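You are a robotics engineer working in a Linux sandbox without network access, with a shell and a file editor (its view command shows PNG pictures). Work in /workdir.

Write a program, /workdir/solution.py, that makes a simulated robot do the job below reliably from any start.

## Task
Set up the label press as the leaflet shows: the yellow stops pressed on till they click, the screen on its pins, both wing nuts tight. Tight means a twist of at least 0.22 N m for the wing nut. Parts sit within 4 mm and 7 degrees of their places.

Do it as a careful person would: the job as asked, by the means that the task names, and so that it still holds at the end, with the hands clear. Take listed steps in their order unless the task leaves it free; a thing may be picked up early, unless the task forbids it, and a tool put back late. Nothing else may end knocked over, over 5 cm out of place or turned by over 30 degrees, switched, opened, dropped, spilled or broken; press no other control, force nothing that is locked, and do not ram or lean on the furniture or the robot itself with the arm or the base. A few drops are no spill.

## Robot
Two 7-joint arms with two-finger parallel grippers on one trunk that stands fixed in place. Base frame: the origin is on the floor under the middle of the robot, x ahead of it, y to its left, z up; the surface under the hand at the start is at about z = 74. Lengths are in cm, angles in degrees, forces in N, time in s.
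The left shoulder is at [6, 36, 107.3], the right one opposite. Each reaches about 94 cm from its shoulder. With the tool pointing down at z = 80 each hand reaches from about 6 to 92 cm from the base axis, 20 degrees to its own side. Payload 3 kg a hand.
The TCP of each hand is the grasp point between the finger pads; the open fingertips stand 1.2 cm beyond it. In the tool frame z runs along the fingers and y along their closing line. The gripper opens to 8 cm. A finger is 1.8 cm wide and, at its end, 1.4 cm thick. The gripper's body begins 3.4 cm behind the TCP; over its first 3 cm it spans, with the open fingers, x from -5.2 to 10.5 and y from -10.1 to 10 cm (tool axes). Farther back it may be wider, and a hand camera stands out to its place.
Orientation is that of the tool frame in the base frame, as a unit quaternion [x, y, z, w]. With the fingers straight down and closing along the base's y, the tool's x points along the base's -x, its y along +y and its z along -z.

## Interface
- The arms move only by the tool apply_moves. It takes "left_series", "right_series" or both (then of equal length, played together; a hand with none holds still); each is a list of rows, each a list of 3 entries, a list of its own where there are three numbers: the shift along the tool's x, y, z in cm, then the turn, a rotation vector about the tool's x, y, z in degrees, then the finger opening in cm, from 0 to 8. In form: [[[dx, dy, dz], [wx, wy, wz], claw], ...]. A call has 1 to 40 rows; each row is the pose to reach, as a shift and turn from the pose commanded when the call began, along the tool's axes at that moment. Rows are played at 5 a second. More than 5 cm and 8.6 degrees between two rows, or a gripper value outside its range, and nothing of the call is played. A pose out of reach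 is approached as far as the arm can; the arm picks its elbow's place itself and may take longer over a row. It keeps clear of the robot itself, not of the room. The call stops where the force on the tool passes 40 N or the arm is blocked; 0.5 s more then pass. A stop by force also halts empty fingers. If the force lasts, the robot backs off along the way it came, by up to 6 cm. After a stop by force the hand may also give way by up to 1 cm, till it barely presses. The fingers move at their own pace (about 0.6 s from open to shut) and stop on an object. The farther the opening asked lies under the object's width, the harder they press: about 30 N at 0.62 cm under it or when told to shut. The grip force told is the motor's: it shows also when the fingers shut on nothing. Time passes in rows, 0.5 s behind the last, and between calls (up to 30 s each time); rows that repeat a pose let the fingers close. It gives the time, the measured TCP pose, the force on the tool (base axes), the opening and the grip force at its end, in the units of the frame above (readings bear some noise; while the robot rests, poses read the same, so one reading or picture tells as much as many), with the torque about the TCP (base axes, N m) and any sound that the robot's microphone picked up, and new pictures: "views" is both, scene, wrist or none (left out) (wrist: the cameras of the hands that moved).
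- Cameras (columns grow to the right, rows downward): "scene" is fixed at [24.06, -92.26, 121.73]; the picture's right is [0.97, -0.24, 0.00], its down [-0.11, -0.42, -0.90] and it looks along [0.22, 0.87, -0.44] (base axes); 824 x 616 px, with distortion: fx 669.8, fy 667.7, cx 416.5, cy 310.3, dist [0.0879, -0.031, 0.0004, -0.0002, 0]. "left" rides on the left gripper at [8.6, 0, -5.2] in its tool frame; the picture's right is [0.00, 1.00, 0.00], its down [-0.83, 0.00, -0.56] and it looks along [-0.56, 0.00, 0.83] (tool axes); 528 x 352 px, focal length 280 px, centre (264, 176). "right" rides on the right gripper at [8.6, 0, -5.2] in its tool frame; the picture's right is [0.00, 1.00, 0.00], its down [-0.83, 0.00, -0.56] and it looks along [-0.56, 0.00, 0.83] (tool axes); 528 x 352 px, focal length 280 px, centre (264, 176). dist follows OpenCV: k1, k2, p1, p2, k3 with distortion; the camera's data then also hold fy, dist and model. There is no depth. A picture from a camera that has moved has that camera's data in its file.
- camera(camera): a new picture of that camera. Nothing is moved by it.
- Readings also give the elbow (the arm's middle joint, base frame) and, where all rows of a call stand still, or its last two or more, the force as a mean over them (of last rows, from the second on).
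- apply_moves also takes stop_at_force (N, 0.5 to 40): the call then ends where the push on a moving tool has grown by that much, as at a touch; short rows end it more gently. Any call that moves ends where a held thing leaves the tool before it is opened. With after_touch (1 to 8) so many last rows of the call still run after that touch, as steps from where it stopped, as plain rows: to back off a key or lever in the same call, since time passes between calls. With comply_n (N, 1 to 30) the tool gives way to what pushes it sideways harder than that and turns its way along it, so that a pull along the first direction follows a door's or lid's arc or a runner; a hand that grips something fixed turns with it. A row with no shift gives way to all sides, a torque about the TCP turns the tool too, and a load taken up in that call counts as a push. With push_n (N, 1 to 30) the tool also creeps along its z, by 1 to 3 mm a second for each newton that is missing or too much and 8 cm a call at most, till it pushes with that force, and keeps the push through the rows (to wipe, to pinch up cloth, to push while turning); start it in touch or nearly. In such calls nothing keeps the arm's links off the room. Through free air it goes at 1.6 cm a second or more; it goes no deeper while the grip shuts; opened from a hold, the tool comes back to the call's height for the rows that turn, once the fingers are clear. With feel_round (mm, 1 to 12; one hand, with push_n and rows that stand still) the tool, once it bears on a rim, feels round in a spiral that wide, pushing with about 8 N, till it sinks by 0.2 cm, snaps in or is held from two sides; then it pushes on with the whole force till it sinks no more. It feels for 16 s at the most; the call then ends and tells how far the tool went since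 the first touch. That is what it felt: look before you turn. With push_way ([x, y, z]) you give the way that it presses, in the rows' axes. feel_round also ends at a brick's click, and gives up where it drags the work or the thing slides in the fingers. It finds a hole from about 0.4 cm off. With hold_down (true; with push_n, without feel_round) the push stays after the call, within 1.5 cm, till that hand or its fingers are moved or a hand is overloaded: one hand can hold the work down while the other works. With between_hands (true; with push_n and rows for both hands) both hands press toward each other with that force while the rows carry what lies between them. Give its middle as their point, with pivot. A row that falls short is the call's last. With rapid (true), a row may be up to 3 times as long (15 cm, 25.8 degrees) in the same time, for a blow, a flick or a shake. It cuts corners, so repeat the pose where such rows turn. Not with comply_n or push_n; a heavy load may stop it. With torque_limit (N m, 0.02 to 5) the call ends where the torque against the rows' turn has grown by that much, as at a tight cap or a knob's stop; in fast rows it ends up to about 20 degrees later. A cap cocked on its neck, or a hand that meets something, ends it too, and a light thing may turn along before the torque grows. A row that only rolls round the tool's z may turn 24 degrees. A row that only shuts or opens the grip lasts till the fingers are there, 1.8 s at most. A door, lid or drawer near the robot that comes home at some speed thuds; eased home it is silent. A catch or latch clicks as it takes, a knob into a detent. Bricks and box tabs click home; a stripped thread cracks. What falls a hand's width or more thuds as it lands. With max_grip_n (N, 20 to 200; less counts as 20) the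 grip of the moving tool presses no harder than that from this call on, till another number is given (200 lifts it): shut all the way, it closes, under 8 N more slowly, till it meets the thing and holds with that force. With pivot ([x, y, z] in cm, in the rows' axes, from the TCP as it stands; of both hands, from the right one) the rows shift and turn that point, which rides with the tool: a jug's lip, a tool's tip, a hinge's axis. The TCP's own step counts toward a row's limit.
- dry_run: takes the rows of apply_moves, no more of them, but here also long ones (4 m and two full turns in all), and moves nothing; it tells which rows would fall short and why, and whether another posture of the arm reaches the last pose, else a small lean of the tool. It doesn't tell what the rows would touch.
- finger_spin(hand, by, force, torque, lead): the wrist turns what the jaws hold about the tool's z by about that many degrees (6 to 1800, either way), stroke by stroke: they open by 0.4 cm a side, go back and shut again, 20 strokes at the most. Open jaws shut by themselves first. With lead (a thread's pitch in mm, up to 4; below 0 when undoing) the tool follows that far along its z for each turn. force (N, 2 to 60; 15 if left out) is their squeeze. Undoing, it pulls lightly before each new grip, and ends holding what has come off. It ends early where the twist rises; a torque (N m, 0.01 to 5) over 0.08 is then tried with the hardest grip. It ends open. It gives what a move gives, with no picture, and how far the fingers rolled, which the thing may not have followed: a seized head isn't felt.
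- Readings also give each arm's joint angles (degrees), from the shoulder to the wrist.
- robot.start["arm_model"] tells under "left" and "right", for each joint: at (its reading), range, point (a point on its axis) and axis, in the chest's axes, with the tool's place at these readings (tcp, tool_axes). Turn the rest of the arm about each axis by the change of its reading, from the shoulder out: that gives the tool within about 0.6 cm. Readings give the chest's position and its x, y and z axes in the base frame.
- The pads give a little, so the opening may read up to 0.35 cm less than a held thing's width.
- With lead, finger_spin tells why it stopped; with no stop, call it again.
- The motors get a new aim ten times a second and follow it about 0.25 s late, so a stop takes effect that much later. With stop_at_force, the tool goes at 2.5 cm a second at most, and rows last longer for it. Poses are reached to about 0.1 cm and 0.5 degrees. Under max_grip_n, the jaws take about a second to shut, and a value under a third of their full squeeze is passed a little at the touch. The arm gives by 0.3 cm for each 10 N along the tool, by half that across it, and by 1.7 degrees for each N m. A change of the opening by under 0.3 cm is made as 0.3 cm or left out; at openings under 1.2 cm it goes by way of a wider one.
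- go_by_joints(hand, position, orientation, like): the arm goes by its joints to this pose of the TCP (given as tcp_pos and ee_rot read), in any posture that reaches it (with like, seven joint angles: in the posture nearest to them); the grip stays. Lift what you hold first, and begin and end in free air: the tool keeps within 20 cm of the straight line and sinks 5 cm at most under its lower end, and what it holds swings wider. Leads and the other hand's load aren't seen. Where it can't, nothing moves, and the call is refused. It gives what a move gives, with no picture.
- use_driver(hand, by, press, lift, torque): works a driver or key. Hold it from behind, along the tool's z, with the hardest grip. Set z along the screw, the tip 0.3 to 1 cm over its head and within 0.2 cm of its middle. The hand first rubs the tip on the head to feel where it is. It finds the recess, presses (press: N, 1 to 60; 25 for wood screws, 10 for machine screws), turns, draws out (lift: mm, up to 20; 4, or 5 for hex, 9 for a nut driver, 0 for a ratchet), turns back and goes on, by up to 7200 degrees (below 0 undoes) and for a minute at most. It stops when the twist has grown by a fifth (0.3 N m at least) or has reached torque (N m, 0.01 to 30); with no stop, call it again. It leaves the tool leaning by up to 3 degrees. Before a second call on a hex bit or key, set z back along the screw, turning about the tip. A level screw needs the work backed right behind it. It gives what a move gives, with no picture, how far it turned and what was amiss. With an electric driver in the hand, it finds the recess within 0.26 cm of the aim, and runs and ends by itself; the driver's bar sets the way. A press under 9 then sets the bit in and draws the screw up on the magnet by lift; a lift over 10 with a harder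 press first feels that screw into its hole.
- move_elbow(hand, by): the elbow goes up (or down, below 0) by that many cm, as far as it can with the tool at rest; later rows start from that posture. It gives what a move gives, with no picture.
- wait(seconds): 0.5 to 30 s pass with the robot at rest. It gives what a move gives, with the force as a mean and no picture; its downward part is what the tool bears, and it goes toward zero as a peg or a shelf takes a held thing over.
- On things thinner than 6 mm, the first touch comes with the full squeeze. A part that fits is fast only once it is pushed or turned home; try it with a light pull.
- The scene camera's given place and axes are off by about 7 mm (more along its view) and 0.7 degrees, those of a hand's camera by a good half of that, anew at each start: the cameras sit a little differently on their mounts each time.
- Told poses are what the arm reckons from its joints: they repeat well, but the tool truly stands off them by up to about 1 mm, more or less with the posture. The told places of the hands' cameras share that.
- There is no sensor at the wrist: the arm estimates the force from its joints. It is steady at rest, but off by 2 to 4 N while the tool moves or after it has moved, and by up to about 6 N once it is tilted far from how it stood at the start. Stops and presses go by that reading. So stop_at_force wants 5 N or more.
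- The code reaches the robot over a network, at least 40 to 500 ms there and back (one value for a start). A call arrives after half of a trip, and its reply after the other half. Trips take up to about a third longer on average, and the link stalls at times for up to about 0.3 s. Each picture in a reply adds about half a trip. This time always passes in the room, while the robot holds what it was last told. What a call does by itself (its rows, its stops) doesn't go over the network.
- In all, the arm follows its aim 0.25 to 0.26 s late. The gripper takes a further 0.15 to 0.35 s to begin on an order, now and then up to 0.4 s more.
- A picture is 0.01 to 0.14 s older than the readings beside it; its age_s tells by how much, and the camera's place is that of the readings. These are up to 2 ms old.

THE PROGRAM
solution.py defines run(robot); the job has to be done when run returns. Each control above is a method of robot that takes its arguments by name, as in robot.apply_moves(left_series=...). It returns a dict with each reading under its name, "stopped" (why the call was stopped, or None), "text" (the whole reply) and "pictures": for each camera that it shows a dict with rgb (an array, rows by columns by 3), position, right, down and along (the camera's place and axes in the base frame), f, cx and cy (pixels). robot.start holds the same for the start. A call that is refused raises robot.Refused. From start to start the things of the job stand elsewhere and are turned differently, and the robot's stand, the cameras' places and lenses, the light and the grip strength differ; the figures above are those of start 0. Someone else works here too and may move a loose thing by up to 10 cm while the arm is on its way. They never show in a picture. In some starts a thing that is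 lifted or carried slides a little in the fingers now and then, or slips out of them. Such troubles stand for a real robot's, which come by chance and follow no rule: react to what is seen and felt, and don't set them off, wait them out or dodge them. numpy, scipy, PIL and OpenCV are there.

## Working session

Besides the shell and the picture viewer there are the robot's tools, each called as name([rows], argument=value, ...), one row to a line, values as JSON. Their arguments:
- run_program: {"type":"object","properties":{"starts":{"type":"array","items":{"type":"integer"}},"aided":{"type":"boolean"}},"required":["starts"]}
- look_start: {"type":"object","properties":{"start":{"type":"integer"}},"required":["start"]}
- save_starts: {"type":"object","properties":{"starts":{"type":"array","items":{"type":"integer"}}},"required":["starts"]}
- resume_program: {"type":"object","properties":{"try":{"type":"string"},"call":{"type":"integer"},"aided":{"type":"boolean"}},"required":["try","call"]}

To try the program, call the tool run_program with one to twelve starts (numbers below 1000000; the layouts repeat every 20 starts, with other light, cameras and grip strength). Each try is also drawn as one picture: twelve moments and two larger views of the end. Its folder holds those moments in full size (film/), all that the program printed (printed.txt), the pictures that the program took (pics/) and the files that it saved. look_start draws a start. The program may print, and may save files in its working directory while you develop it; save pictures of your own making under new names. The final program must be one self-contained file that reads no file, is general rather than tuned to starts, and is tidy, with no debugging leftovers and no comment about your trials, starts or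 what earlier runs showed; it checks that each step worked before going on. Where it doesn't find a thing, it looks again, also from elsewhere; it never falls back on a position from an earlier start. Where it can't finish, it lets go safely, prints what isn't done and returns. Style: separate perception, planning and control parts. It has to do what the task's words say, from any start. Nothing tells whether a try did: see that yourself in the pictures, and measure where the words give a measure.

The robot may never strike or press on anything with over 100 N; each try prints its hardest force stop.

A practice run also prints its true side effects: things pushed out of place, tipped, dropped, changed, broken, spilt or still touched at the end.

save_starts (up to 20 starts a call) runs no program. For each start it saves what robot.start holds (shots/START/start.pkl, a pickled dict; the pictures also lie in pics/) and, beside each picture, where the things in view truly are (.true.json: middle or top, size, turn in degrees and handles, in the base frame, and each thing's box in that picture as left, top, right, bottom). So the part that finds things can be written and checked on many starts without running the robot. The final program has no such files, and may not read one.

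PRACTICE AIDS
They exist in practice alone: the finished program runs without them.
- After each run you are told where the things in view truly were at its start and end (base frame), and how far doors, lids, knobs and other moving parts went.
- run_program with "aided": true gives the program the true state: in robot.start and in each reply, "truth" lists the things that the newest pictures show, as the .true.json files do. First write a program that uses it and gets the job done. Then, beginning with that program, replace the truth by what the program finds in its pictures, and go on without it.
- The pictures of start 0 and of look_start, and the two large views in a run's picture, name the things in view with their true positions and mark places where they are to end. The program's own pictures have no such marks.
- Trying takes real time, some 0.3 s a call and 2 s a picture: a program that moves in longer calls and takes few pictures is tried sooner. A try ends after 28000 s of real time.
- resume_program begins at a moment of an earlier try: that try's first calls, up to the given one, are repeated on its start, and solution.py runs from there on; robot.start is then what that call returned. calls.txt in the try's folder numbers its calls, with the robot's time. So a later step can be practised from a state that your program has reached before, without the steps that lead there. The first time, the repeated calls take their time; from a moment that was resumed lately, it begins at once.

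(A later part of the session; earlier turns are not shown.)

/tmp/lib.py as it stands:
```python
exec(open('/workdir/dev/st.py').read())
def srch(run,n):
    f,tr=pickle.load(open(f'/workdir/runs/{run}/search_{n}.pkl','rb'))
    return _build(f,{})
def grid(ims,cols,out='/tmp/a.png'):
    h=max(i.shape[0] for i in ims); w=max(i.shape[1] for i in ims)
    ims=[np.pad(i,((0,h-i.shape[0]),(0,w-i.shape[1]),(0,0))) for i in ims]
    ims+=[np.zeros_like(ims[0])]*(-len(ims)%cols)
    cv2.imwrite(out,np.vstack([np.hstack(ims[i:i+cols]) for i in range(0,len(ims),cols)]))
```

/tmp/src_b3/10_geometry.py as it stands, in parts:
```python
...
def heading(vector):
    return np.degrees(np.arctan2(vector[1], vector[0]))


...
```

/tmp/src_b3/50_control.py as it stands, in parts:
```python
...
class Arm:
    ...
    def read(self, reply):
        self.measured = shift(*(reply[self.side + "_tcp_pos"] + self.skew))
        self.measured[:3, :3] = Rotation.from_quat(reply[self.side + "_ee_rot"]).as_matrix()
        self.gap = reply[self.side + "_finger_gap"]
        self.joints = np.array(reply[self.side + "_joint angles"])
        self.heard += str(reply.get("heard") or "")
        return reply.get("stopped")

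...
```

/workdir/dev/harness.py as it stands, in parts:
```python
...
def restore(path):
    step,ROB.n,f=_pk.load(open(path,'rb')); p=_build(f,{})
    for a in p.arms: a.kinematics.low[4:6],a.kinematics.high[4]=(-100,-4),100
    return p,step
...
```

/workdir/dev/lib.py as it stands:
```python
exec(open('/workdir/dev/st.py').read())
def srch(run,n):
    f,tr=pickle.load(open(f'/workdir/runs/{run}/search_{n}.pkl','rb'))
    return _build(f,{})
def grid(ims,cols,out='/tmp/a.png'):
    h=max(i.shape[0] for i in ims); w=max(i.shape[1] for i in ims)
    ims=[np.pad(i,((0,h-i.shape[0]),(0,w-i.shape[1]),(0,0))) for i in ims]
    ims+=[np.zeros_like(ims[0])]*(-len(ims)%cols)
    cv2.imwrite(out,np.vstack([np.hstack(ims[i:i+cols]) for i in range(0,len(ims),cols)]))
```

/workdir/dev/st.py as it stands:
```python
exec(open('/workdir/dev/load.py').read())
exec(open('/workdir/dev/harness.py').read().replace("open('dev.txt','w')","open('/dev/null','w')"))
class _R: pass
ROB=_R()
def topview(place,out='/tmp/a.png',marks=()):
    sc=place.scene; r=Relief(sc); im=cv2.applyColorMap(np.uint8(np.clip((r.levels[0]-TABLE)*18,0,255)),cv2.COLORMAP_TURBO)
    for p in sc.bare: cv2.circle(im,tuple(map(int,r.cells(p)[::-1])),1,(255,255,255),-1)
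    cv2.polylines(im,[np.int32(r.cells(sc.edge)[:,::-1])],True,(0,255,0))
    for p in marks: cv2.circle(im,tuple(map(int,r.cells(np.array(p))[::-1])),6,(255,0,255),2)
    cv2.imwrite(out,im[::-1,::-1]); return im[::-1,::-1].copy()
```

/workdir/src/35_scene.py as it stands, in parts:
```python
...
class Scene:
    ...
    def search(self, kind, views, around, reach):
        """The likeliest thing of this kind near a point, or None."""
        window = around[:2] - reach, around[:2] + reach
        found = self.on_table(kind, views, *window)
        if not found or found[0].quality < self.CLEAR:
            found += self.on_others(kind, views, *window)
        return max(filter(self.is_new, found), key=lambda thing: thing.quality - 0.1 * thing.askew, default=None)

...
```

```bash
cd /workdir && cat >> dev/lib.py <<'E'
def crops(run,lo,hi,point,half=3.2,size=260,cols=5,maxn=15,near=40):
    ims=[]
    for f in sorted(glob.glob(f'/workdir/runs/{run}/pics/*.png'),key=lambda f:int(os.path.basename(f).split('_')[0])):
        n=int(os.path.basename(f).split('_')[0])
        if not lo<=n<=hi or 'scene' in f: continue
        j=json.load(open(f[:-4]+'.json')); j=j.get('camera',j) if 'position' not in j else j
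        d=np.array(point)-j['position']; z=d@j['along']
        if not 3<z<near: continue
        F=j.get('f',j.get('fx',280)); u=j.get('cx',264)+F*(d@j['right'])/z; v=j.get('cy',176)+F*(d@j['down'])/z; s=size/2/(F*half/z)
        if not(0<u<528 and 0<v<352): continue
        im=cv2.warpAffine(cv2.imread(f),np.array([[s,0,size/2-s*u],[0,s,size/2-s*v]]),(size,size),flags=cv2.INTER_CUBIC)
        cv2.putText(im,f'{n} y{heading(j["along"]):.0f} d{z:.0f}',(3,14),0,.5,(0,0,255),1); ims.append(im)
    ims=ims if len(ims)<=maxn else [ims[int(i)] for i in np.linspace(0,len(ims)-1,maxn)]
    grid(ims,cols)
E
sed -i '1i import glob,json,os' dev/lib.py; cat runs/038_start53/pics/555_right.json | head -c 500; python3 - <<'E'
exec(open('/workdir/dev/lib.py').read())
crops('038_start53',555,700,(65.3,-41.3,74.6))
E
```

```text
{"position": [65.17, -27.7, 87.83], "right": [0.9999, 0.0122, -0.0001], "down": [0.0102, -0.8264, 0.563], "along": [0.0068, -0.5628, -0.8265], "f": 279.6, "cx": 264.0, "cy": 176.0, "age_s": 0.054}
```

View /tmp/a.png

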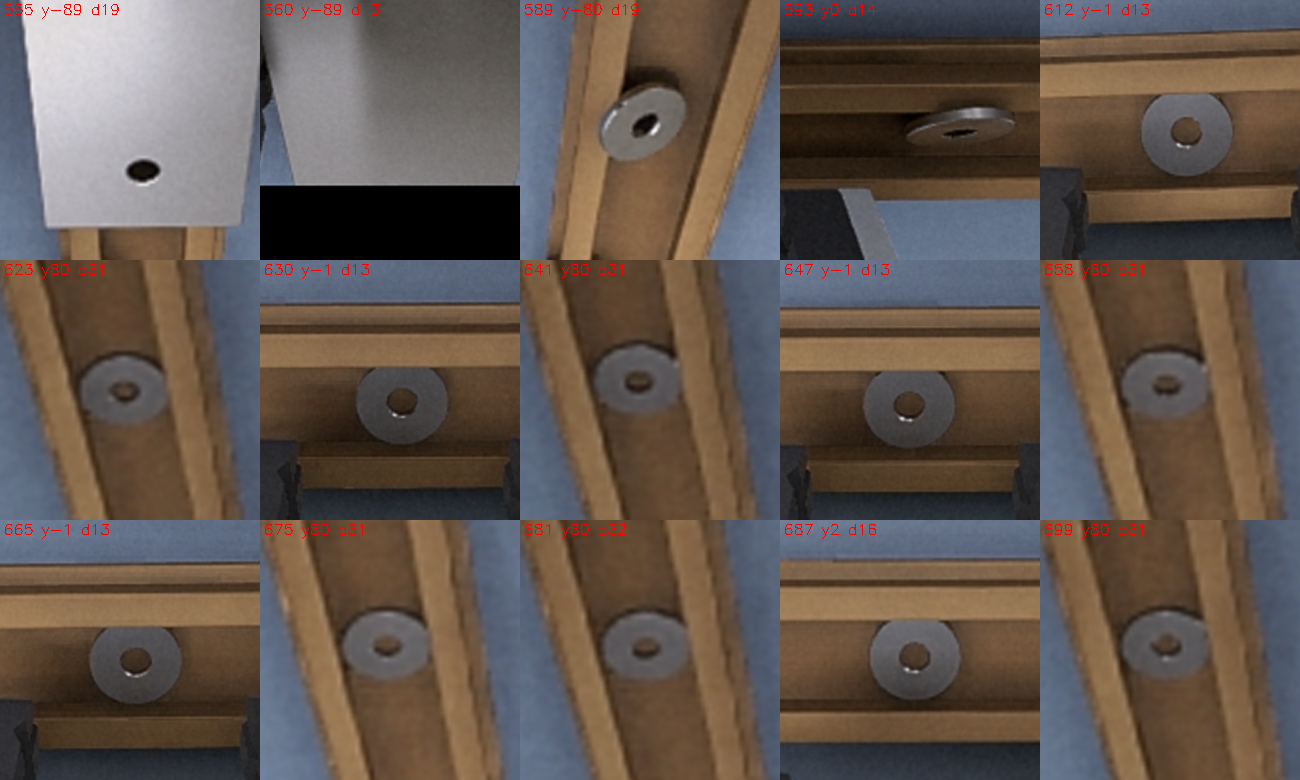

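```bash
cd /workdir && python3 - <<'E'
exec(open('/workdir/dev/lib.py').read())
crops('038_start30',400,520,(53.9,-28,74.2),half=4,size=320,cols=4,maxn=12)
E
```

```text
(no output)
```

View /tmp/a.png

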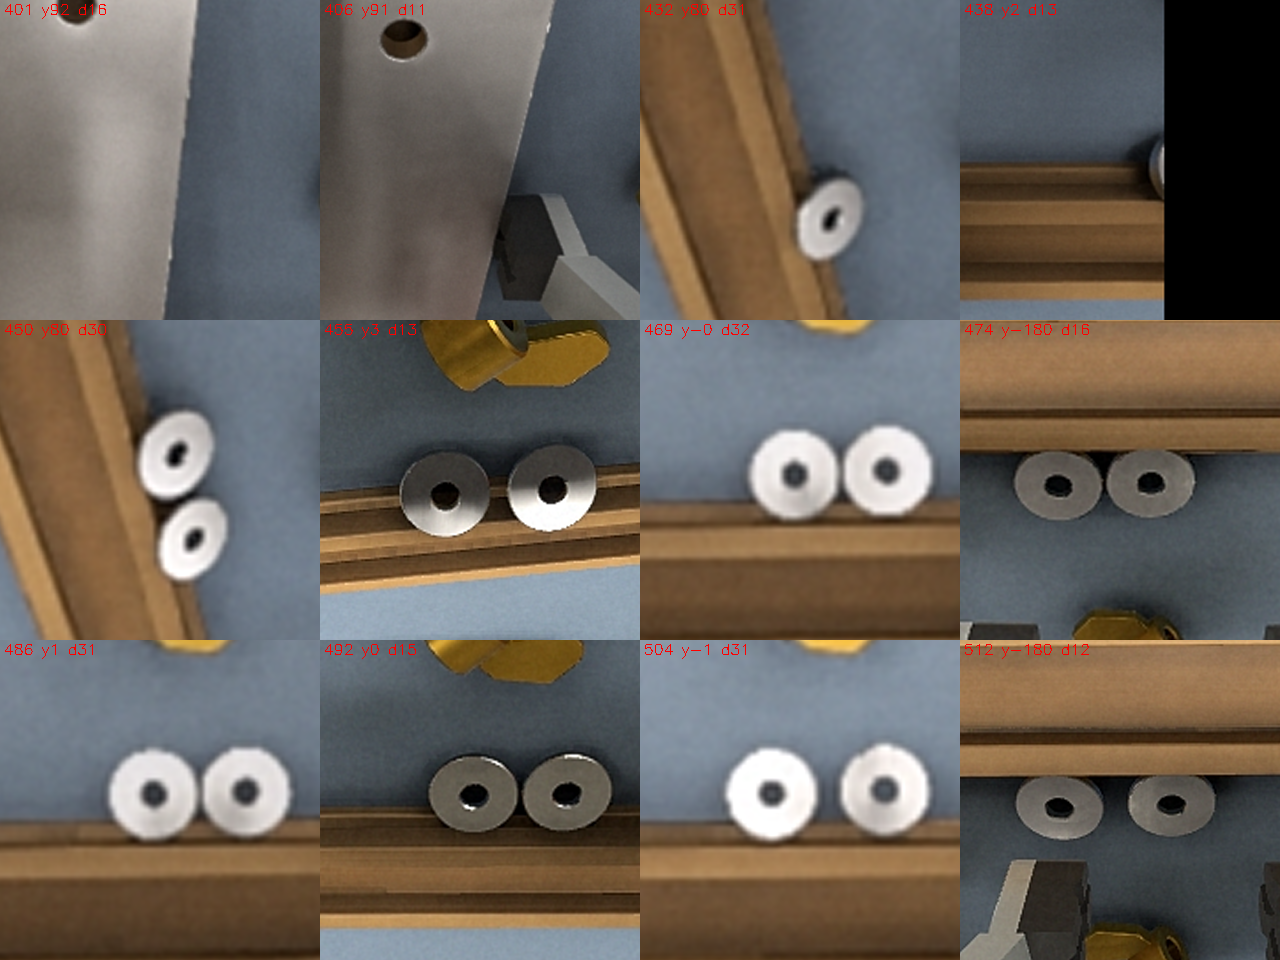

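```bash
cd /workdir && python3 - <<'E'
import glob,re,collections
C=collections.Counter(); S=collections.Counter(); L=[]
for f in sorted(glob.glob('runs/0*/dev.txt')):
    n=int(f[5:8])
    if n<15 or n in(34,35,36,37): continue
    kind=None; txt=open(f,errors='ignore').read()
    if 'DROPPED' in txt: continue
    for l in txt.splitlines():
        m=re.search(r'next_transfer ([a-z ]+?) +(DRAG|ROUGH|left|right)',l)
        if m: kind=m.group(1)
        if 'in hand off' in l: C[kind]+=1; off=l.split('nominal')[1]
        if 'set_opening 0.0' in l: gap=l.split('gap')[1]
        if 'held thing left' in l: S[kind]+=1; L.append((f[5:-8],l.split(']')[0][1:],kind,re.search(r'row \d+',l).group(0),gap,off))
print({k:(S[k],C[k]) for k in C})
for x in L:
    if x[2]=='washer': print(*x)
print(collections.Counter(x[0] for x in L))
E
```

```text
{None: (0, 48), 'yellow stop': (4, 254), 'platen': (0, 23), 'rubber rest': (0, 44), 'screen': (2, 28), 'clamp bar': (0, 20), 'washer': (3, 43), 'wing nut': (12, 117), 'counterweight': (1, 36), 'ink pot': (2, 22), 'squeegee': (1, 36)}
038_start30 377 washer row 10  2.0 grip 36.3  [ 0.05 -0.   -0.04]
038_start30 394 washer row 9  2.06 grip 35.9  [ 0.04 -0.   -0.06]
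038_start53 524 washer row 13  2.02 grip 22.8  [ 0.    0.   -0.18]
Counter({'038_start30': 5, '032_start36': 4, '033_start28': 4, '024_start26': 2, '023_start9': 1, '024_start22': 1, '024_start24': 1, '028_start23': 1, '028_start24': 1, '028_start25': 1, '033_start38': 1, '033_start40': 1, '038_start53': 1, '038_start60': 1})
```

```bash
cd /workdir && grep -a "DRAG\|look_near rubber" runs/032_start33/dev.txt | cut -c1-150; ls runs/038_start53/state*; cat dev/st.py | head -40; python3 - <<'E'
exec(open('/workdir/dev/lib.py').read())
f=sorted(glob.glob('/workdir/runs/038_start53/state_*.pkl'),key=lambda f:int(f.split('_')[-1][:-4]))[5]; print(f)
place,_=restore(f); topview(place)
E
```

```text
[234] next_transfer rubber rest DRAG TOUCH right [70.8 -4.6 77.5] yaw 15 pitch 0 c27 -> [69.  -0.4 77.5] yaw 15 pitch 0 c27 
[243] look_near rubber rest [70.1  -4.89 75.15] True [array([71.67, -8.72, 75.15])]
[243] next_transfer rubber rest DRAG TOUCH left [70.4 -4.3 77.5] yaw 15 pitch 0 c25 -> [68.7 -0.1 77.5] yaw 15 pitch 0 c25 
[255] look_near rubber rest [69.95 -4.57 75.15] True [array([70.56, -7.04, 75.09])]
[255] next_transfer rubber rest DRAG TOUCH right [67.4 -3.9 77.4] yaw 45 pitch 0 c25 -> [67.4  0.6 77.4] yaw 45 pitch 0 c25 
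[265] look_near rubber rest [70.56 -2.54 75.09] True [array([70.43, -5.05, 75.15])]
runs/038_start53/state_100.pkl
runs/038_start53/state_148.pkl
runs/038_start53/state_192.pkl
runs/038_start53/state_210.pkl
runs/038_start53/state_228.pkl
runs/038_start53/state_478.pkl
runs/038_start53/state_495.pkl
runs/038_start53/state_513.pkl
runs/038_start53/state_550.pkl
runs/038_start53/state_56.pkl
exec(open('/workdir/dev/load.py').read())
exec(open('/workdir/dev/harness.py').read().replace("open('dev.txt','w')","open('/dev/null','w')"))
class _R: pass
ROB=_R()
def topview(place,out='/tmp/a.png',marks=()):
    sc=place.scene; r=Relief(sc); im=cv2.applyColorMap(np.uint8(np.clip((r.levels[0]-TABLE)*18,0,255)),cv2.COLORMAP_TURBO)
    for p in sc.bare: cv2.circle(im,tuple(map(int,r.cells(p)[::-1])),1,(255,255,255),-1)
    cv2.polylines(im,[np.int32(r.cells(sc.edge)[:,::-1])],True,(0,255,0))
    for p in marks: cv2.circle(im,tuple(map(int,r.cells(np.array(p))[::-1])),6,(255,0,255),2)
    cv2.imwrite(out,im[::-1,::-1]); return im[::-1,::-1].copy()
/workdir/runs/038_start53/state_228.pkl
```

View /tmp/a.png

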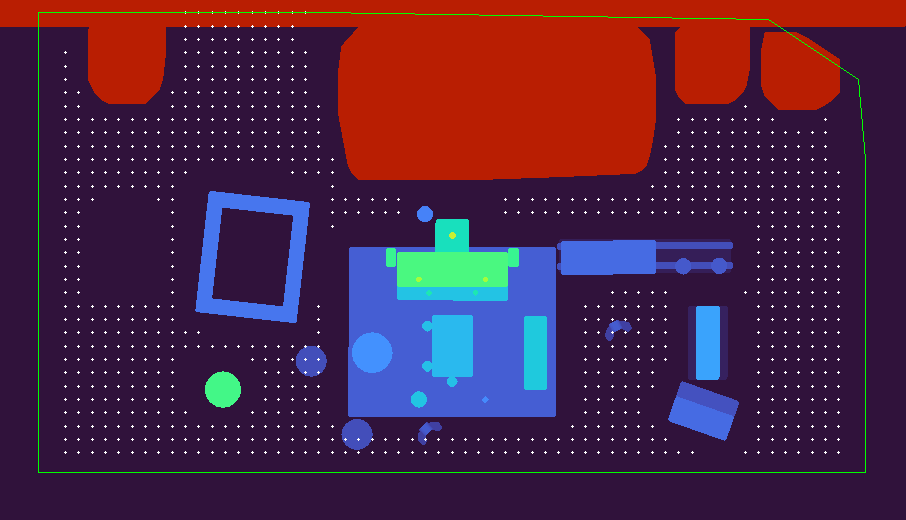

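View /workdir/runs/038_start53/film.png

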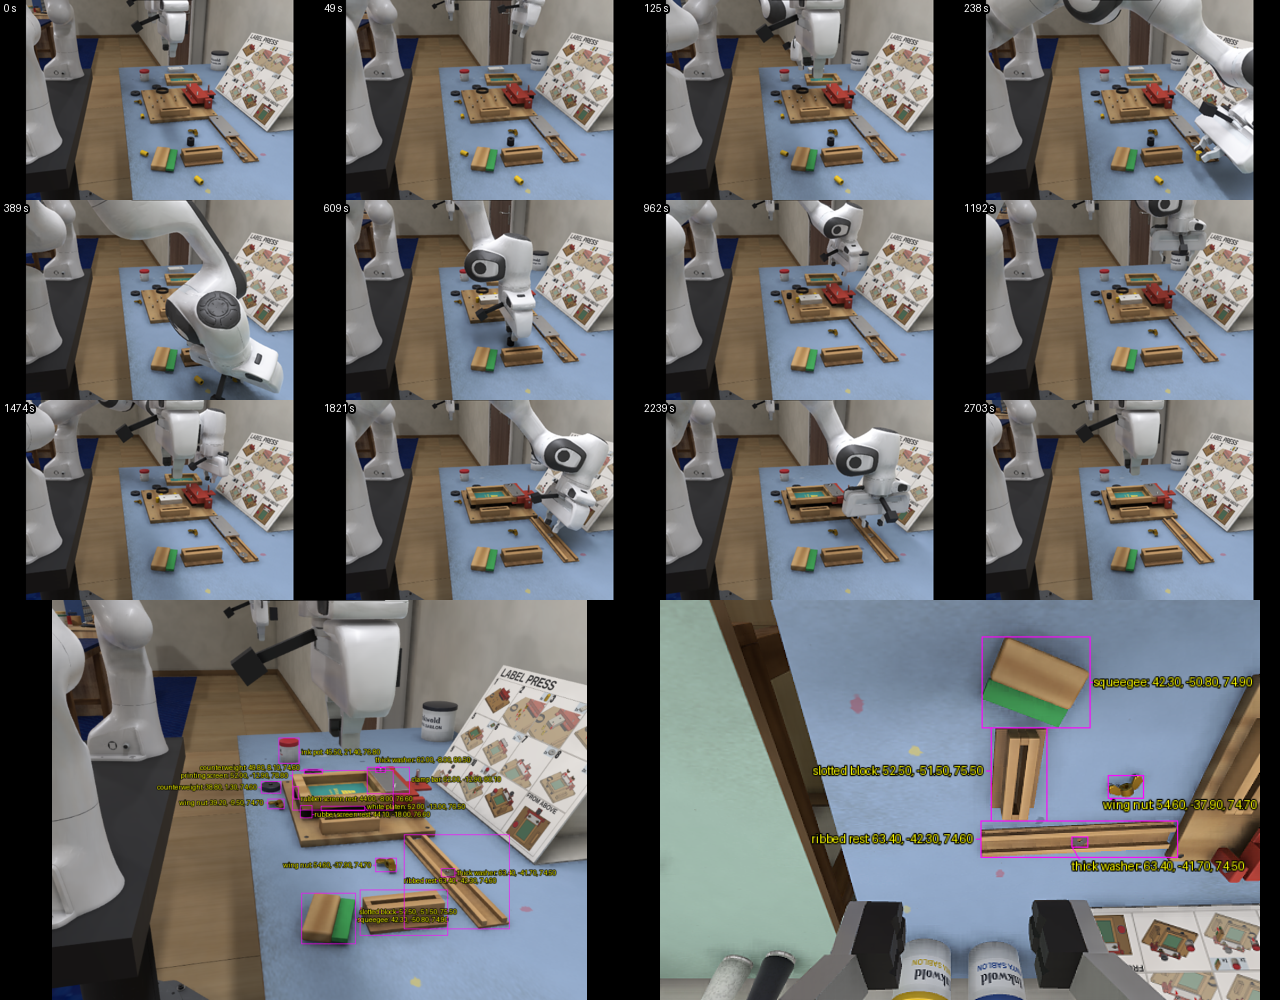

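```bash
cd /workdir; ls; wc -l src/*.py; ls runs | tail -20; ls dev
```

```text
dev
pics
runs
shots
solution.py
src
start0
    16 src/00_head.py
   185 src/10_geometry.py
    82 src/20_kit.py
   180 src/22_kinds.py
    23 src/24_seats.py
   210 src/30_perception.py
    98 src/32_detection.py
   130 src/33_things.py
    40 src/34_calibration.py
   158 src/35_scene.py
    24 src/36_in_hand.py
   104 src/40_planning.py
   367 src/42_planner.py
    36 src/44_routes.py
   155 src/50_control.py
   167 src/52_job.py
   326 src/54_fitter.py
    18 src/58_run.py
  2319 total
029_start0
030_start0
031_start25
031_start27
032_start20
032_start33
032_start35
032_start36
033_start28
033_start37
033_start38
033_start40
034_start40
035_start40
036_start40
037_start40
038_start29
038_start30
038_start53
038_start60
__pycache__
bench.py
build.py
calib.pkl
ed.py
edge0.py
ev.sh
explore_lib.py
fit_press.py
fit_press2.py
handeye.py
harness.py
lib.py
load.py
mode.txt
mont.py
offplan.py
prep.py
regress.py
show.sh
st.py
tri.py
x_drag.py
x_drop.py
x_feel.py
x_hand.py
x_joint.py
x_nut.py
x_reach.py
x_roll.py
x_run.py
x_seat.py
x_survey.py
```

```bash
cd /workdir; cat src/20_kit.py src/22_kinds.py src/24_seats.py
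```

```text
# ======================================================================================
# The hand and the kit
# ======================================================================================

TABLE = 74.0
DOWN = turn(y=180)
MOUNT = shift(8.62, 0, -5.25) @ turn(y=-34.3) @ turn(z=90)
SIDEWAYS = turn(x=90)
FINGERTIP = 1.2


def fingers(opening, margin=0.0):
    """Both fingers in the tool frame."""
    solids = []
    for frame in (turn(z=90) @ SIDEWAYS, turn(z=-90) @ SIDEWAYS):
        inner = opening / 2 - margin
        outer = opening / 2 + 1.4 + margin
        tip = [(inner, -0.8), (outer, -0.8), (outer, FINGERTIP + margin), (inner, FINGERTIP + margin)]
        shank = [(inner + 0.9, -4.2), (outer + 1.25, -4.2), (outer + 0.05, -0.6), (inner + 0.3, -0.6)]
        solids += [Prism(tip, -0.9 - margin, 0.9 + margin, frame), Prism(shank, -1.05 - margin, 1.05 + margin, frame)]
    return Shape(solids)


HAND = Shape([box((-2.0, 2.0), (-10.2, 10.2), (-12.5, -3.45)), box((-5.2, -2.0), (-1.6, 1.6), (-8.3, -4.55)),
              Prism([(7.5, -6.35), (9.3, -8.4), (11.2, -7.0), (9.7, -4.95)], -1.35, 1.35, SIDEWAYS),
              Prism([(2.0, -10.5), (8.5, -7.8), (8.1, -6.8), (2.0, -9.3)], -0.6, 0.6, SIDEWAYS)])
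WRIST = Shape([Cylinder(0, 0, 3.4, -11.2, -9), Cylinder(0, 0, 4.7, -30, -11.2), box((-2, 2), (-10, 10), (-16, -12.5))])


# The press's frame lies on the table under the platen's middle; x points to the hinge.
BOARD_TOP, LEDGE_TOP, RAIL_TOP, TAIL_TOP = 1.5, 3.8, 5.8, 4.6
PIN_TOP, LEDGE_PIN_TOP, STUD_TOP, POST_TOP, RING_TOP, SLOT_TOP = 2.6, 5.0, 7.3, 8.0, 2.7, 4.0
STOP_PINS = [(3.0, 3.7), (-3.0, 3.7), (-5.3, 0.0)]
PLATEN_PINS = [(2.5, 0.0), (-2.5, 0.0)]
REST_PINS = [(-8.0, 5.0), (-8.0, -5.0)]
LEDGE_PINS = [(8.0, 3.5), (8.0, -3.5)]
STUDS = [(10.0, 5.0), (10.0, -5.0)]
POST, RING, SLOT = (16.6, 0.0), (-1.0, 12.0), (-1.0, -12.5)
CHAMFER = 0.14

PRESS = Shape(
    [box((-10.46, 14.76), (-15.4, 15.4), (0, BOARD_TOP)),
     box((9.07, 13.97), (-8.19, 8.19), (3.3, RAIL_TOP - 0.06)),
     box((7.0, 9.07), (-8.19, 8.19), (3.33, LEDGE_TOP - 0.03)),
     box((13.97, 18.95), (-2.37, 2.37), (4.1, TAIL_TOP)),
     box((-6.37, 4.37), (-14.08, -10.92), (BOARD_TOP, SLOT_TOP - 0.06)),
     box((-5.6, 3.6), (-12.93, -12.07), (BOARD_TOP, SLOT_TOP - 0.06)),
     Cylinder(*RING, 2.93, BOARD_TOP, RING_TOP - 0.05),
     Cylinder(*POST, 0.39, TAIL_TOP, POST_TOP - CHAMFER)]
    + [box((12.0, 14.54), (8.56 * side, 9.85 * side), (BOARD_TOP, 5.46)) for side in (1, -1)]
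    + [Cylinder(*pin, 0.33, BOARD_TOP, PIN_TOP - CHAMFER) for pin in STOP_PINS + PLATEN_PINS + REST_PINS]
    + [Cylinder(*pin, 0.28, LEDGE_TOP, LEDGE_PIN_TOP - CHAMFER) for pin in LEDGE_PINS]
    + [Cylinder(*stud, 0.29, RAIL_TOP, STUD_TOP - CHAMFER) for stud in STUDS],
    [(*RING, RING_TOP - 0.05, 2.58)] + [(x, y, BOARD_TOP, 0.4) for x in (-9.3, 13.6) for y in (-14.32, 14.32)],
    0.8, [box((-5.6, 3.6), (-12.93, -12.07), (BOARD_TOP, 9)), Cylinder(*RING, 2.58, BOARD_TOP, 9)])


# A part's frame lies under its middle as it stands when fitted.
STOP = Shape([Cylinder(0, 0, 0.68, 0, 2.17, (0, 0.11))], [(0, 0, 0, 0.36)], 0.2)
PLATEN = Shape([box((-4.5, 4.5), (-2.9, 2.9), (0, 2))], [(*pin, 2, 0.4) for pin in PLATEN_PINS], 0.5)
REST = Shape([Cylinder(0, 0, 1.09, 0, 2.3, (0.12, 0.16))], [(0, 0, 2.3, 0.43)])
SCREEN = Shape([box((7 * side, 9 * side), (-7.5, 7.5), (0, 2)) for side in (1, -1)]
               + [box((-7, 7), (5.5 * side, 7.5 * side), (0, 2)) for side in (1, -1)]
               + [box((-7, 7), (-5.5, 5.5), (0, 0.05))], [(*pin, 2, 0.38) for pin in LEDGE_PINS], 0.7)
BAR = Shape([box((-2.4, 2.4), (-7, 7), (0, 0.6))], [(0, y, 0.6, 0.38) for _, y in STUDS], 0.5)
WASHER = Shape([Cylinder(0, 0, 1.09, 0, 0.22)], [(0, 0, 0.22, 0.38)], 0.2)
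WING = [(0.7, 0.32), (1.2, 0.38), (1.97, 1.15), (1.92, 1.9), (1.6, 2.1), (1.25, 1.98), (0.7, 1.15)]
NUT = Shape([Cylinder(0, 0, 0.75, 0, 1.18)] + [Prism(WING, -0.18, 0.18, turn(z=yaw) @ SIDEWAYS) for yaw in (90, -90)],
            [(0, 0, z, 0.32) for z in (0, 1.18)], 0.2)
WEIGHT = Shape([Cylinder(0, 0, 2.2, 0, 1.2)], [(0, 0, 1.2, 0.5)])
POT = Shape([Cylinder(0, 0, 2.5, 0, 4.7), Cylinder(0, 0, 2.6, 4.7, 5.65)])
SQUEEGEE = Shape([box((-4.5, 4.5), (-0.9, 0.9), (2.4, 6.05)), box((-4.5, 4.5), (-0.35, 0.35), (0, 2.4))], spacing=0.5)

# Things that are only in the way.
TRAY_TOP = 1.2
TRAY = Shape([box((-12.8, 12.8), (-2.4, 2.4), (0, 0.25))]
             + [box((-13, 13), (1.12 * side, 1.88 * side), (0.25, TRAY_TOP)) for side in (1, -1)], spacing=0.7)
BLOCK = Shape([box((-5.4, 5.4), (-2.8, 2.8), (0, 0.3)), box((-5.4, 5.4), (-1.6, 1.6), (0.3, 3.05)),
               box((-4.6, 4.6), (-0.43, 0.43), (0.3, 3.05))], spacing=0.5, hollows=[box((-4.6, 4.6), (-0.43, 0.43), (0, 9))])
LEAFLET = Shape([Prism([(0, 0), (0.4, 0), (14.4, 26.3), (14.0, 26.5)], -21, 21, SIDEWAYS), box((0.4, 19.3), (-21, 21), (0, 0.1))],
                spacing=1.5)


# ---- How each kind of thing looks, rests and can be held ----

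@dataclass
class Patch:
    """A level face of one colour, at some height over the thing's support. A halo round it lacks that colour."""
    colour: str
    height: float
    polygon: np.ndarray
    halo: float = 0.0


@dataclass
class Stance:
    """A way of resting: the thing's pose over a spot on its support, its look from above, and the span of headings to try."""
    pose: np.ndarray
    patches: list
    span: float
    steady: bool = True


@dataclass
class Grip:
    """The tool's pose in the thing's frame, and the width between the fingers."""
    pose: np.ndarray
    width: float
    cost: float = 0.0
    rough: bool = False


@dataclass(eq=False)
class Kind:
    """Twins are the turns about its axis that leave a thing the same. Only its holes tell it from its reverse.

    Rock is how far it can roll to either side where it lies. Let go at a lean within its tipping, it falls onto its base,
    and within its toppling onto its side.
    """
    name: str
    shape: Shape
    colour: str
    stances: list
    twins: int = 1
    grips: list = field(default_factory=list)
    count: int = 1
    supports: tuple = (0.0,)
    reverse: np.ndarray = None
    rock: float = 0.0
    tipping: float = 5.0
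    toppling: float = 0.0

    def __post_init__(self):
        self.turns = np.array([turn(z=360 * step / self.twins) for step in range(self.twins)])
        outline, grips = self.shape.outline(np.zeros(3))[:, :3], []
        for grip in self.grips:
            known = any(np.abs(self.turns @ other.pose - grip.pose).max((1, 2)).min() < 1e-3 for other in grips)
            if not known and HAND.distance(carry(inverse(grip.pose), outline)).min() > 0.3:
                grips.append(grip)
        self.grips, self.skin = grips, self.shape.skin(max(0.2, self.shape.radius / 20))

    def spin(self, pose):
        """How far the heading of a thing at this pose may be mistaken; 0 if it has none."""
        return 0.0 if self.twins > 2 and abs(pose[2, 2]) > 0.9 else min(12.0, 30 / self.shape.radius)


def slab(length, width):
    return rectangle((-length / 2, length / 2), (-width / 2, width / 2))


def upright(patches, span, steady=True):
    return Stance(np.eye(4), patches, span, steady)


def tipped(shape, rotation, patches, span, steady=True):
    corners = carry(rotation, shape.corners)
    middle = (corners.min(0) + corners.max(0)) / 2
    return Stance(shift(-middle[0], -middle[1], -corners[:, 2].min()) @ rotation, patches, span, steady)


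def grip_along(point, width, axis, back, cost):
    """The fingers close along the axis at this point; the hand lies toward back."""
    pose = shift(*point)
    pose[:3, :3] = np.c_[np.cross(axis, -back), axis, -back]
    return Grip(pose, width, cost)


def straight(points, width, axis=ACROSS, back=UP, cost=0.0):
    return [grip_along(point, width, side * axis, back, cost) for point in points for side in (1, -1)]


def leaning(grips):
    """These grips, and each with the hand leaning either way for places that are hard to reach."""
    tip = shift(z=FINGERTIP)
    return grips + [Grip(grip.pose @ shift(z=-0.3) @ tip @ turn(y=angle) @ inverse(tip), grip.width, grip.cost + 8)
                    for grip in grips for angle in (20, -20)]


def slanted(shape, point, width, axis, ups):
    """Grips that serve two stances, a quarter turn apart, with the hand leaning either way."""
    grips = []
    for (first, second), (angle, heights) in itertools.product(itertools.permutations(ups), [(52, (1.58, 1.8)), (58, (1.8, 1.62))]):
        lifts = [max(0, height - ((point - shape.corners) @ up).max()) * up for up, height in zip((first, second), heights)]
        back = np.cos(np.radians(angle)) * first + np.sin(np.radians(angle)) * second
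        side = np.sign(np.cross(axis, -back) @ first)
        grips.append(grip_along(point + sum(lifts), width, side * axis, back, 3.0))
    return grips


def barrel_grips(shape, width, length, height, ends, winged=False):
    """Grips on a thing that stands on one of its ends or lies on its side. The tips of lying wings are only taken from straight above."""
    middle, lying = shape.middle, max(0, FINGERTIP + 0.12 - np.abs(shape.corners[:, 0]).max())
    grips = straight([(lying, 0, height)], width, back=AHEAD)
    grips = (grips if winged else leaning(grips)) + leaning(straight([(lying, 0, length / 2)], length, UP, AHEAD, 3))
    grips += straight([(lying, 0, height + 0.7 * end) for end in ends], width, back=AHEAD, cost=6)
    grips += straight([(lying, aside, length / 2) for aside in (0.45, -0.45)], length, UP, AHEAD, 8)
    for end in ends:
        grips += leaning(straight([middle + 0.85 * end * UP], width, back=end * UP))
        grips += straight([middle + 1.5 * end * UP], width, back=end * UP, cost=5)
    return grips


LYING, ON_WINGS, UPSIDE_DOWN = turn(y=90), turn(y=122), turn(y=180)
NUT_OUTLINE = np.array([(-1.05, 0.75), (-0.7, 1.15), (0.1, 1.95), (0.9, 1.9), (1.0, 1.3), (0.1, 0.7)])
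NUT_OUTLINE = np.vstack([NUT_OUTLINE, NUT_OUTLINE[::-1] * (1, -1)])
STOP_END = [Patch("yellow", height, circle(0.62, 16), 0.9) for height in (0.3, 2.0)]
SCREEN_FRAME = np.vstack([slab(18, 15), slab(18, 15)[:1], slab(14, 11)[:1], slab(14, 11)[::-1]])

STOPS = Kind("yellow stop", STOP, "yellow",
             [upright(STOP_END, 0), tipped(STOP, LYING, [Patch("yellow", 0.75, slab(2.15, 1.25), 0.9)], 180),
              tipped(STOP, UPSIDE_DOWN, STOP_END, 0, steady=False)],
             24, barrel_grips(STOP, 1.35, 2.17, 1.08, (1, -1)) + slanted(STOP, 1.08 * UP, 1.35, ACROSS, [AHEAD, UP])
             + slanted(STOP, 1.08 * UP, 1.35, ACROSS, [AHEAD, -UP]), 3, reverse=shift(z=2.17) @ UPSIDE_DOWN, toppling=5.0)
PLATENS = Kind("platen", PLATEN, "pale", [upright([Patch("pale", 2, slab(9, 5.8), 2), Patch("other", 0, slab(9, 5.8), 2)], 180)],
               2, leaning(straight([(0, 0, 1.9)], 5.8) + straight([(2.5, 0, 1.9), (-2.5, 0, 1.9)], 5.8, cost=6)))
RESTS = Kind("rubber rest", REST, "dark",
             [upright([Patch("dark", height, circle(1.08, 16), 1.2) for height in (0.1, 2.27)], 0),
              tipped(REST, LYING, [Patch("dark", 1.2, slab(2.3, 2.1), 1.2)], 180)],
             24, barrel_grips(REST, 2.18, 2.27, 1.13, (1,)) + slanted(REST, 1.13 * UP, 2.18, ACROSS, [AHEAD, UP]), 2)
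SCREENS = Kind("screen", SCREEN, "other", [upright([Patch("green", 0, slab(12, 9), 2), Patch("wood", 2, SCREEN_FRAME, 2)], 180)],
               1, straight([(0, 6.5, 1.9), (0, -6.5, 1.9)], 2.0) + straight([(-8, 0, 1.9), (8, 0, 1.9)], 2.0, AHEAD, cost=12),
               reverse=turn(z=180))
BARS = Kind("clamp bar", BAR, "pale", [upright([Patch("pale", 0.6, slab(4.8, 14), 2)], 180)],
            2, [grip for aside in (0, 2.5, -2.5, 5, -5) for grip in straight([(0, aside, FINGERTIP + 0.12)], 4.8, AHEAD, cost=2 * abs(aside))],
            supports=(TRAY_TOP, 0.0))
WASHERS = Kind("washer", WASHER, "pale", [upright([Patch("pale", 0.22, circle(1.08, 16), 0.9)], 0)],
               4, straight([(0, 0, FINGERTIP + 0.04)], 2.18), 2, supports=(TRAY_TOP, 0.0))
NUTS = Kind("wing nut", NUT, "brass",
            [upright([Patch("brass", 1.3, slab(0.9, 3.8), 0.9)], 180), tipped(NUT, LYING, [Patch("brass", 0.85, NUT_OUTLINE, 0.8)], 360),
             tipped(NUT, ON_WINGS, [Patch("brass", 0.8, NUT_OUTLINE, 0.8)], 360, steady=False),
             tipped(NUT, UPSIDE_DOWN, [Patch("brass", 0.8, slab(0.9, 3.8), 0.9), Patch("brass", 2.1, circle(0.75, 16))], 180, steady=False)],
            2, barrel_grips(NUT, 3.95, 1.5, 1.5, (1,), winged=True) + straight([(0.5, 0, 0.45)], 3.95, back=-UP, cost=4)
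            + straight([1.5 * UP + ON_WINGS[2, :3]], 3.95, back=ON_WINGS[2, :3], cost=4),
            2, rock=17.0, tipping=32.0, toppling=43.0)
WEIGHTS = Kind("counterweight", WEIGHT, "dark", [upright([Patch("dark", height, circle(2.2, 24), 1.5) for height in (0.1, 1.2)], 0)],
               24, leaning(straight([(0, 0, FINGERTIP + 0.2)], 4.4)), 2)
POTS = Kind("ink pot", POT, "other",
            [upright([Patch("red", 5.65, circle(2.6, 24), 1.5), Patch("other", 0, circle(2.4, 24))], 0),
             tipped(POT, LYING, [Patch("red", 4.2, rectangle((1.8, 2.9), (-2, 2)), 1.5), Patch("other", 3, slab(5.6, 5), 1.5)], 360)],
            24, leaning(straight([(0, 0, 5.4)], 5.2) + straight([(0, 0, 3.0)], 5.0, back=AHEAD))
            + slanted(POT, np.array([0.2, 0, 4.15]), 5.2, ACROSS, [AHEAD, UP]))
SQUEEGEES = Kind(
    "squeegee", SQUEEGEE, "other",
    [upright([Patch("wood", 5.9, slab(9, 1.7), 2), Patch("wood", 3, slab(9, 1.7), 2)], 180, steady=False),
     tipped(SQUEEGEE, SIDEWAYS, [Patch("wood", 1.7, rectangle((-4.5, 4.5), (-3, 0.6)), 1.5),
                                 Patch("green", 1.2, rectangle((-4.5, 4.5), (0.7, 3)), 1.5)], 360),
     tipped(SQUEEGEE, LYING, [Patch("wood", 9, rectangle((-0.6, 3), (-0.9, 0.9)), 1.5),
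                              Patch("green", 9, rectangle((-3, -0.7), (-0.35, 0.35)), 1.0)], 360)],
    2, leaning(straight([(0, 0, 5.4)], 1.8)) + straight([(x, 0.45, 3.02) for x in (0, 2.5, -2.5)], 6.05, UP, ACROSS)
    + straight([(3.5, 0, 4.2)], 1.8, ACROSS, AHEAD)
    + slanted(SQUEEGEE, np.array([2.6, 0, 4.3]), 1.8, ACROSS, [UP, AHEAD])
    + [grip for side in (1, -1) for grip in slanted(SQUEEGEE, np.array([2.2, 0, 3.02]), 6.05, UP, [side * ACROSS, AHEAD])])

PRESSES = Kind("press", PRESS, "other", [upright([Patch("red", RAIL_TOP, rectangle((8.5, 14), (-8.2, 8.2))),
                                                  Patch("wood", BOARD_TOP, rectangle((-10.4, 6), (-15.4, 15.4)), 2)], 120)])
LEAFLETS = Kind("leaflet", LEAFLET, "other", [upright([Patch("other", 0, rectangle((0, 2), (-21, 21))),
                                                       Patch("table", 0, rectangle((-2, 0), (-21, 21)))]
                                                      + [Patch("other", 0, rectangle((0, 1.5), (15 * side, 21 * side)), 3)
                                                         for side in (1, -1)], 90)])
TRAYS = Kind("tray", TRAY, "other", [upright([Patch("other", 0.8, slab(26, 4.6), 1.5)], 180)])
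BLOCKS = Kind("slotted block", BLOCK, "wood", [upright([Patch("wood", 0.3, slab(10.8, 5.6), 1.5), Patch("wood", 3, slab(10.8, 3.2))], 180)])


# ---- Where the parts go, in the leaflet's order ----

@dataclass
class Seat:
    """A part's pose on the press. Over the last stretch of its way down it is guided by a pin or a wall."""
    kind: Kind
    pose: np.ndarray
    guided: float


BAR_TOP = RAIL_TOP + 0.6
WASHER_TOP = BAR_TOP + 0.22
SEATS = (
    [Seat(STOPS, shift(*pin, BOARD_TOP), PIN_TOP - BOARD_TOP) for pin in STOP_PINS]
    + [Seat(PLATENS, shift(0.02, -0.02, BOARD_TOP), STOP.corners[:, 2].max())]
    + [Seat(RESTS, shift(*pin, BOARD_TOP), PIN_TOP - BOARD_TOP) for pin in REST_PINS]
    + [Seat(SCREENS, shift(-0.05, 0, LEDGE_TOP), RAIL_TOP - LEDGE_TOP), Seat(BARS, shift(STUDS[0][0], 0, RAIL_TOP), STUD_TOP - RAIL_TOP)]
    + [Seat(WASHERS, shift(*stud, BAR_TOP), STUD_TOP - BAR_TOP) for stud in STUDS]
    + [Seat(NUTS, shift(*stud, WASHER_TOP), STUD_TOP - WASHER_TOP) for stud in STUDS]
    + [Seat(WEIGHTS, shift(*POST, height), POST_TOP - height) for height in (TAIL_TOP, TAIL_TOP + 1.2)]
    + [Seat(POTS, shift(*RING, BOARD_TOP), RING_TOP - BOARD_TOP), Seat(SQUEEGEES, shift(*SLOT, BOARD_TOP), SLOT_TOP - BOARD_TOP)])
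```

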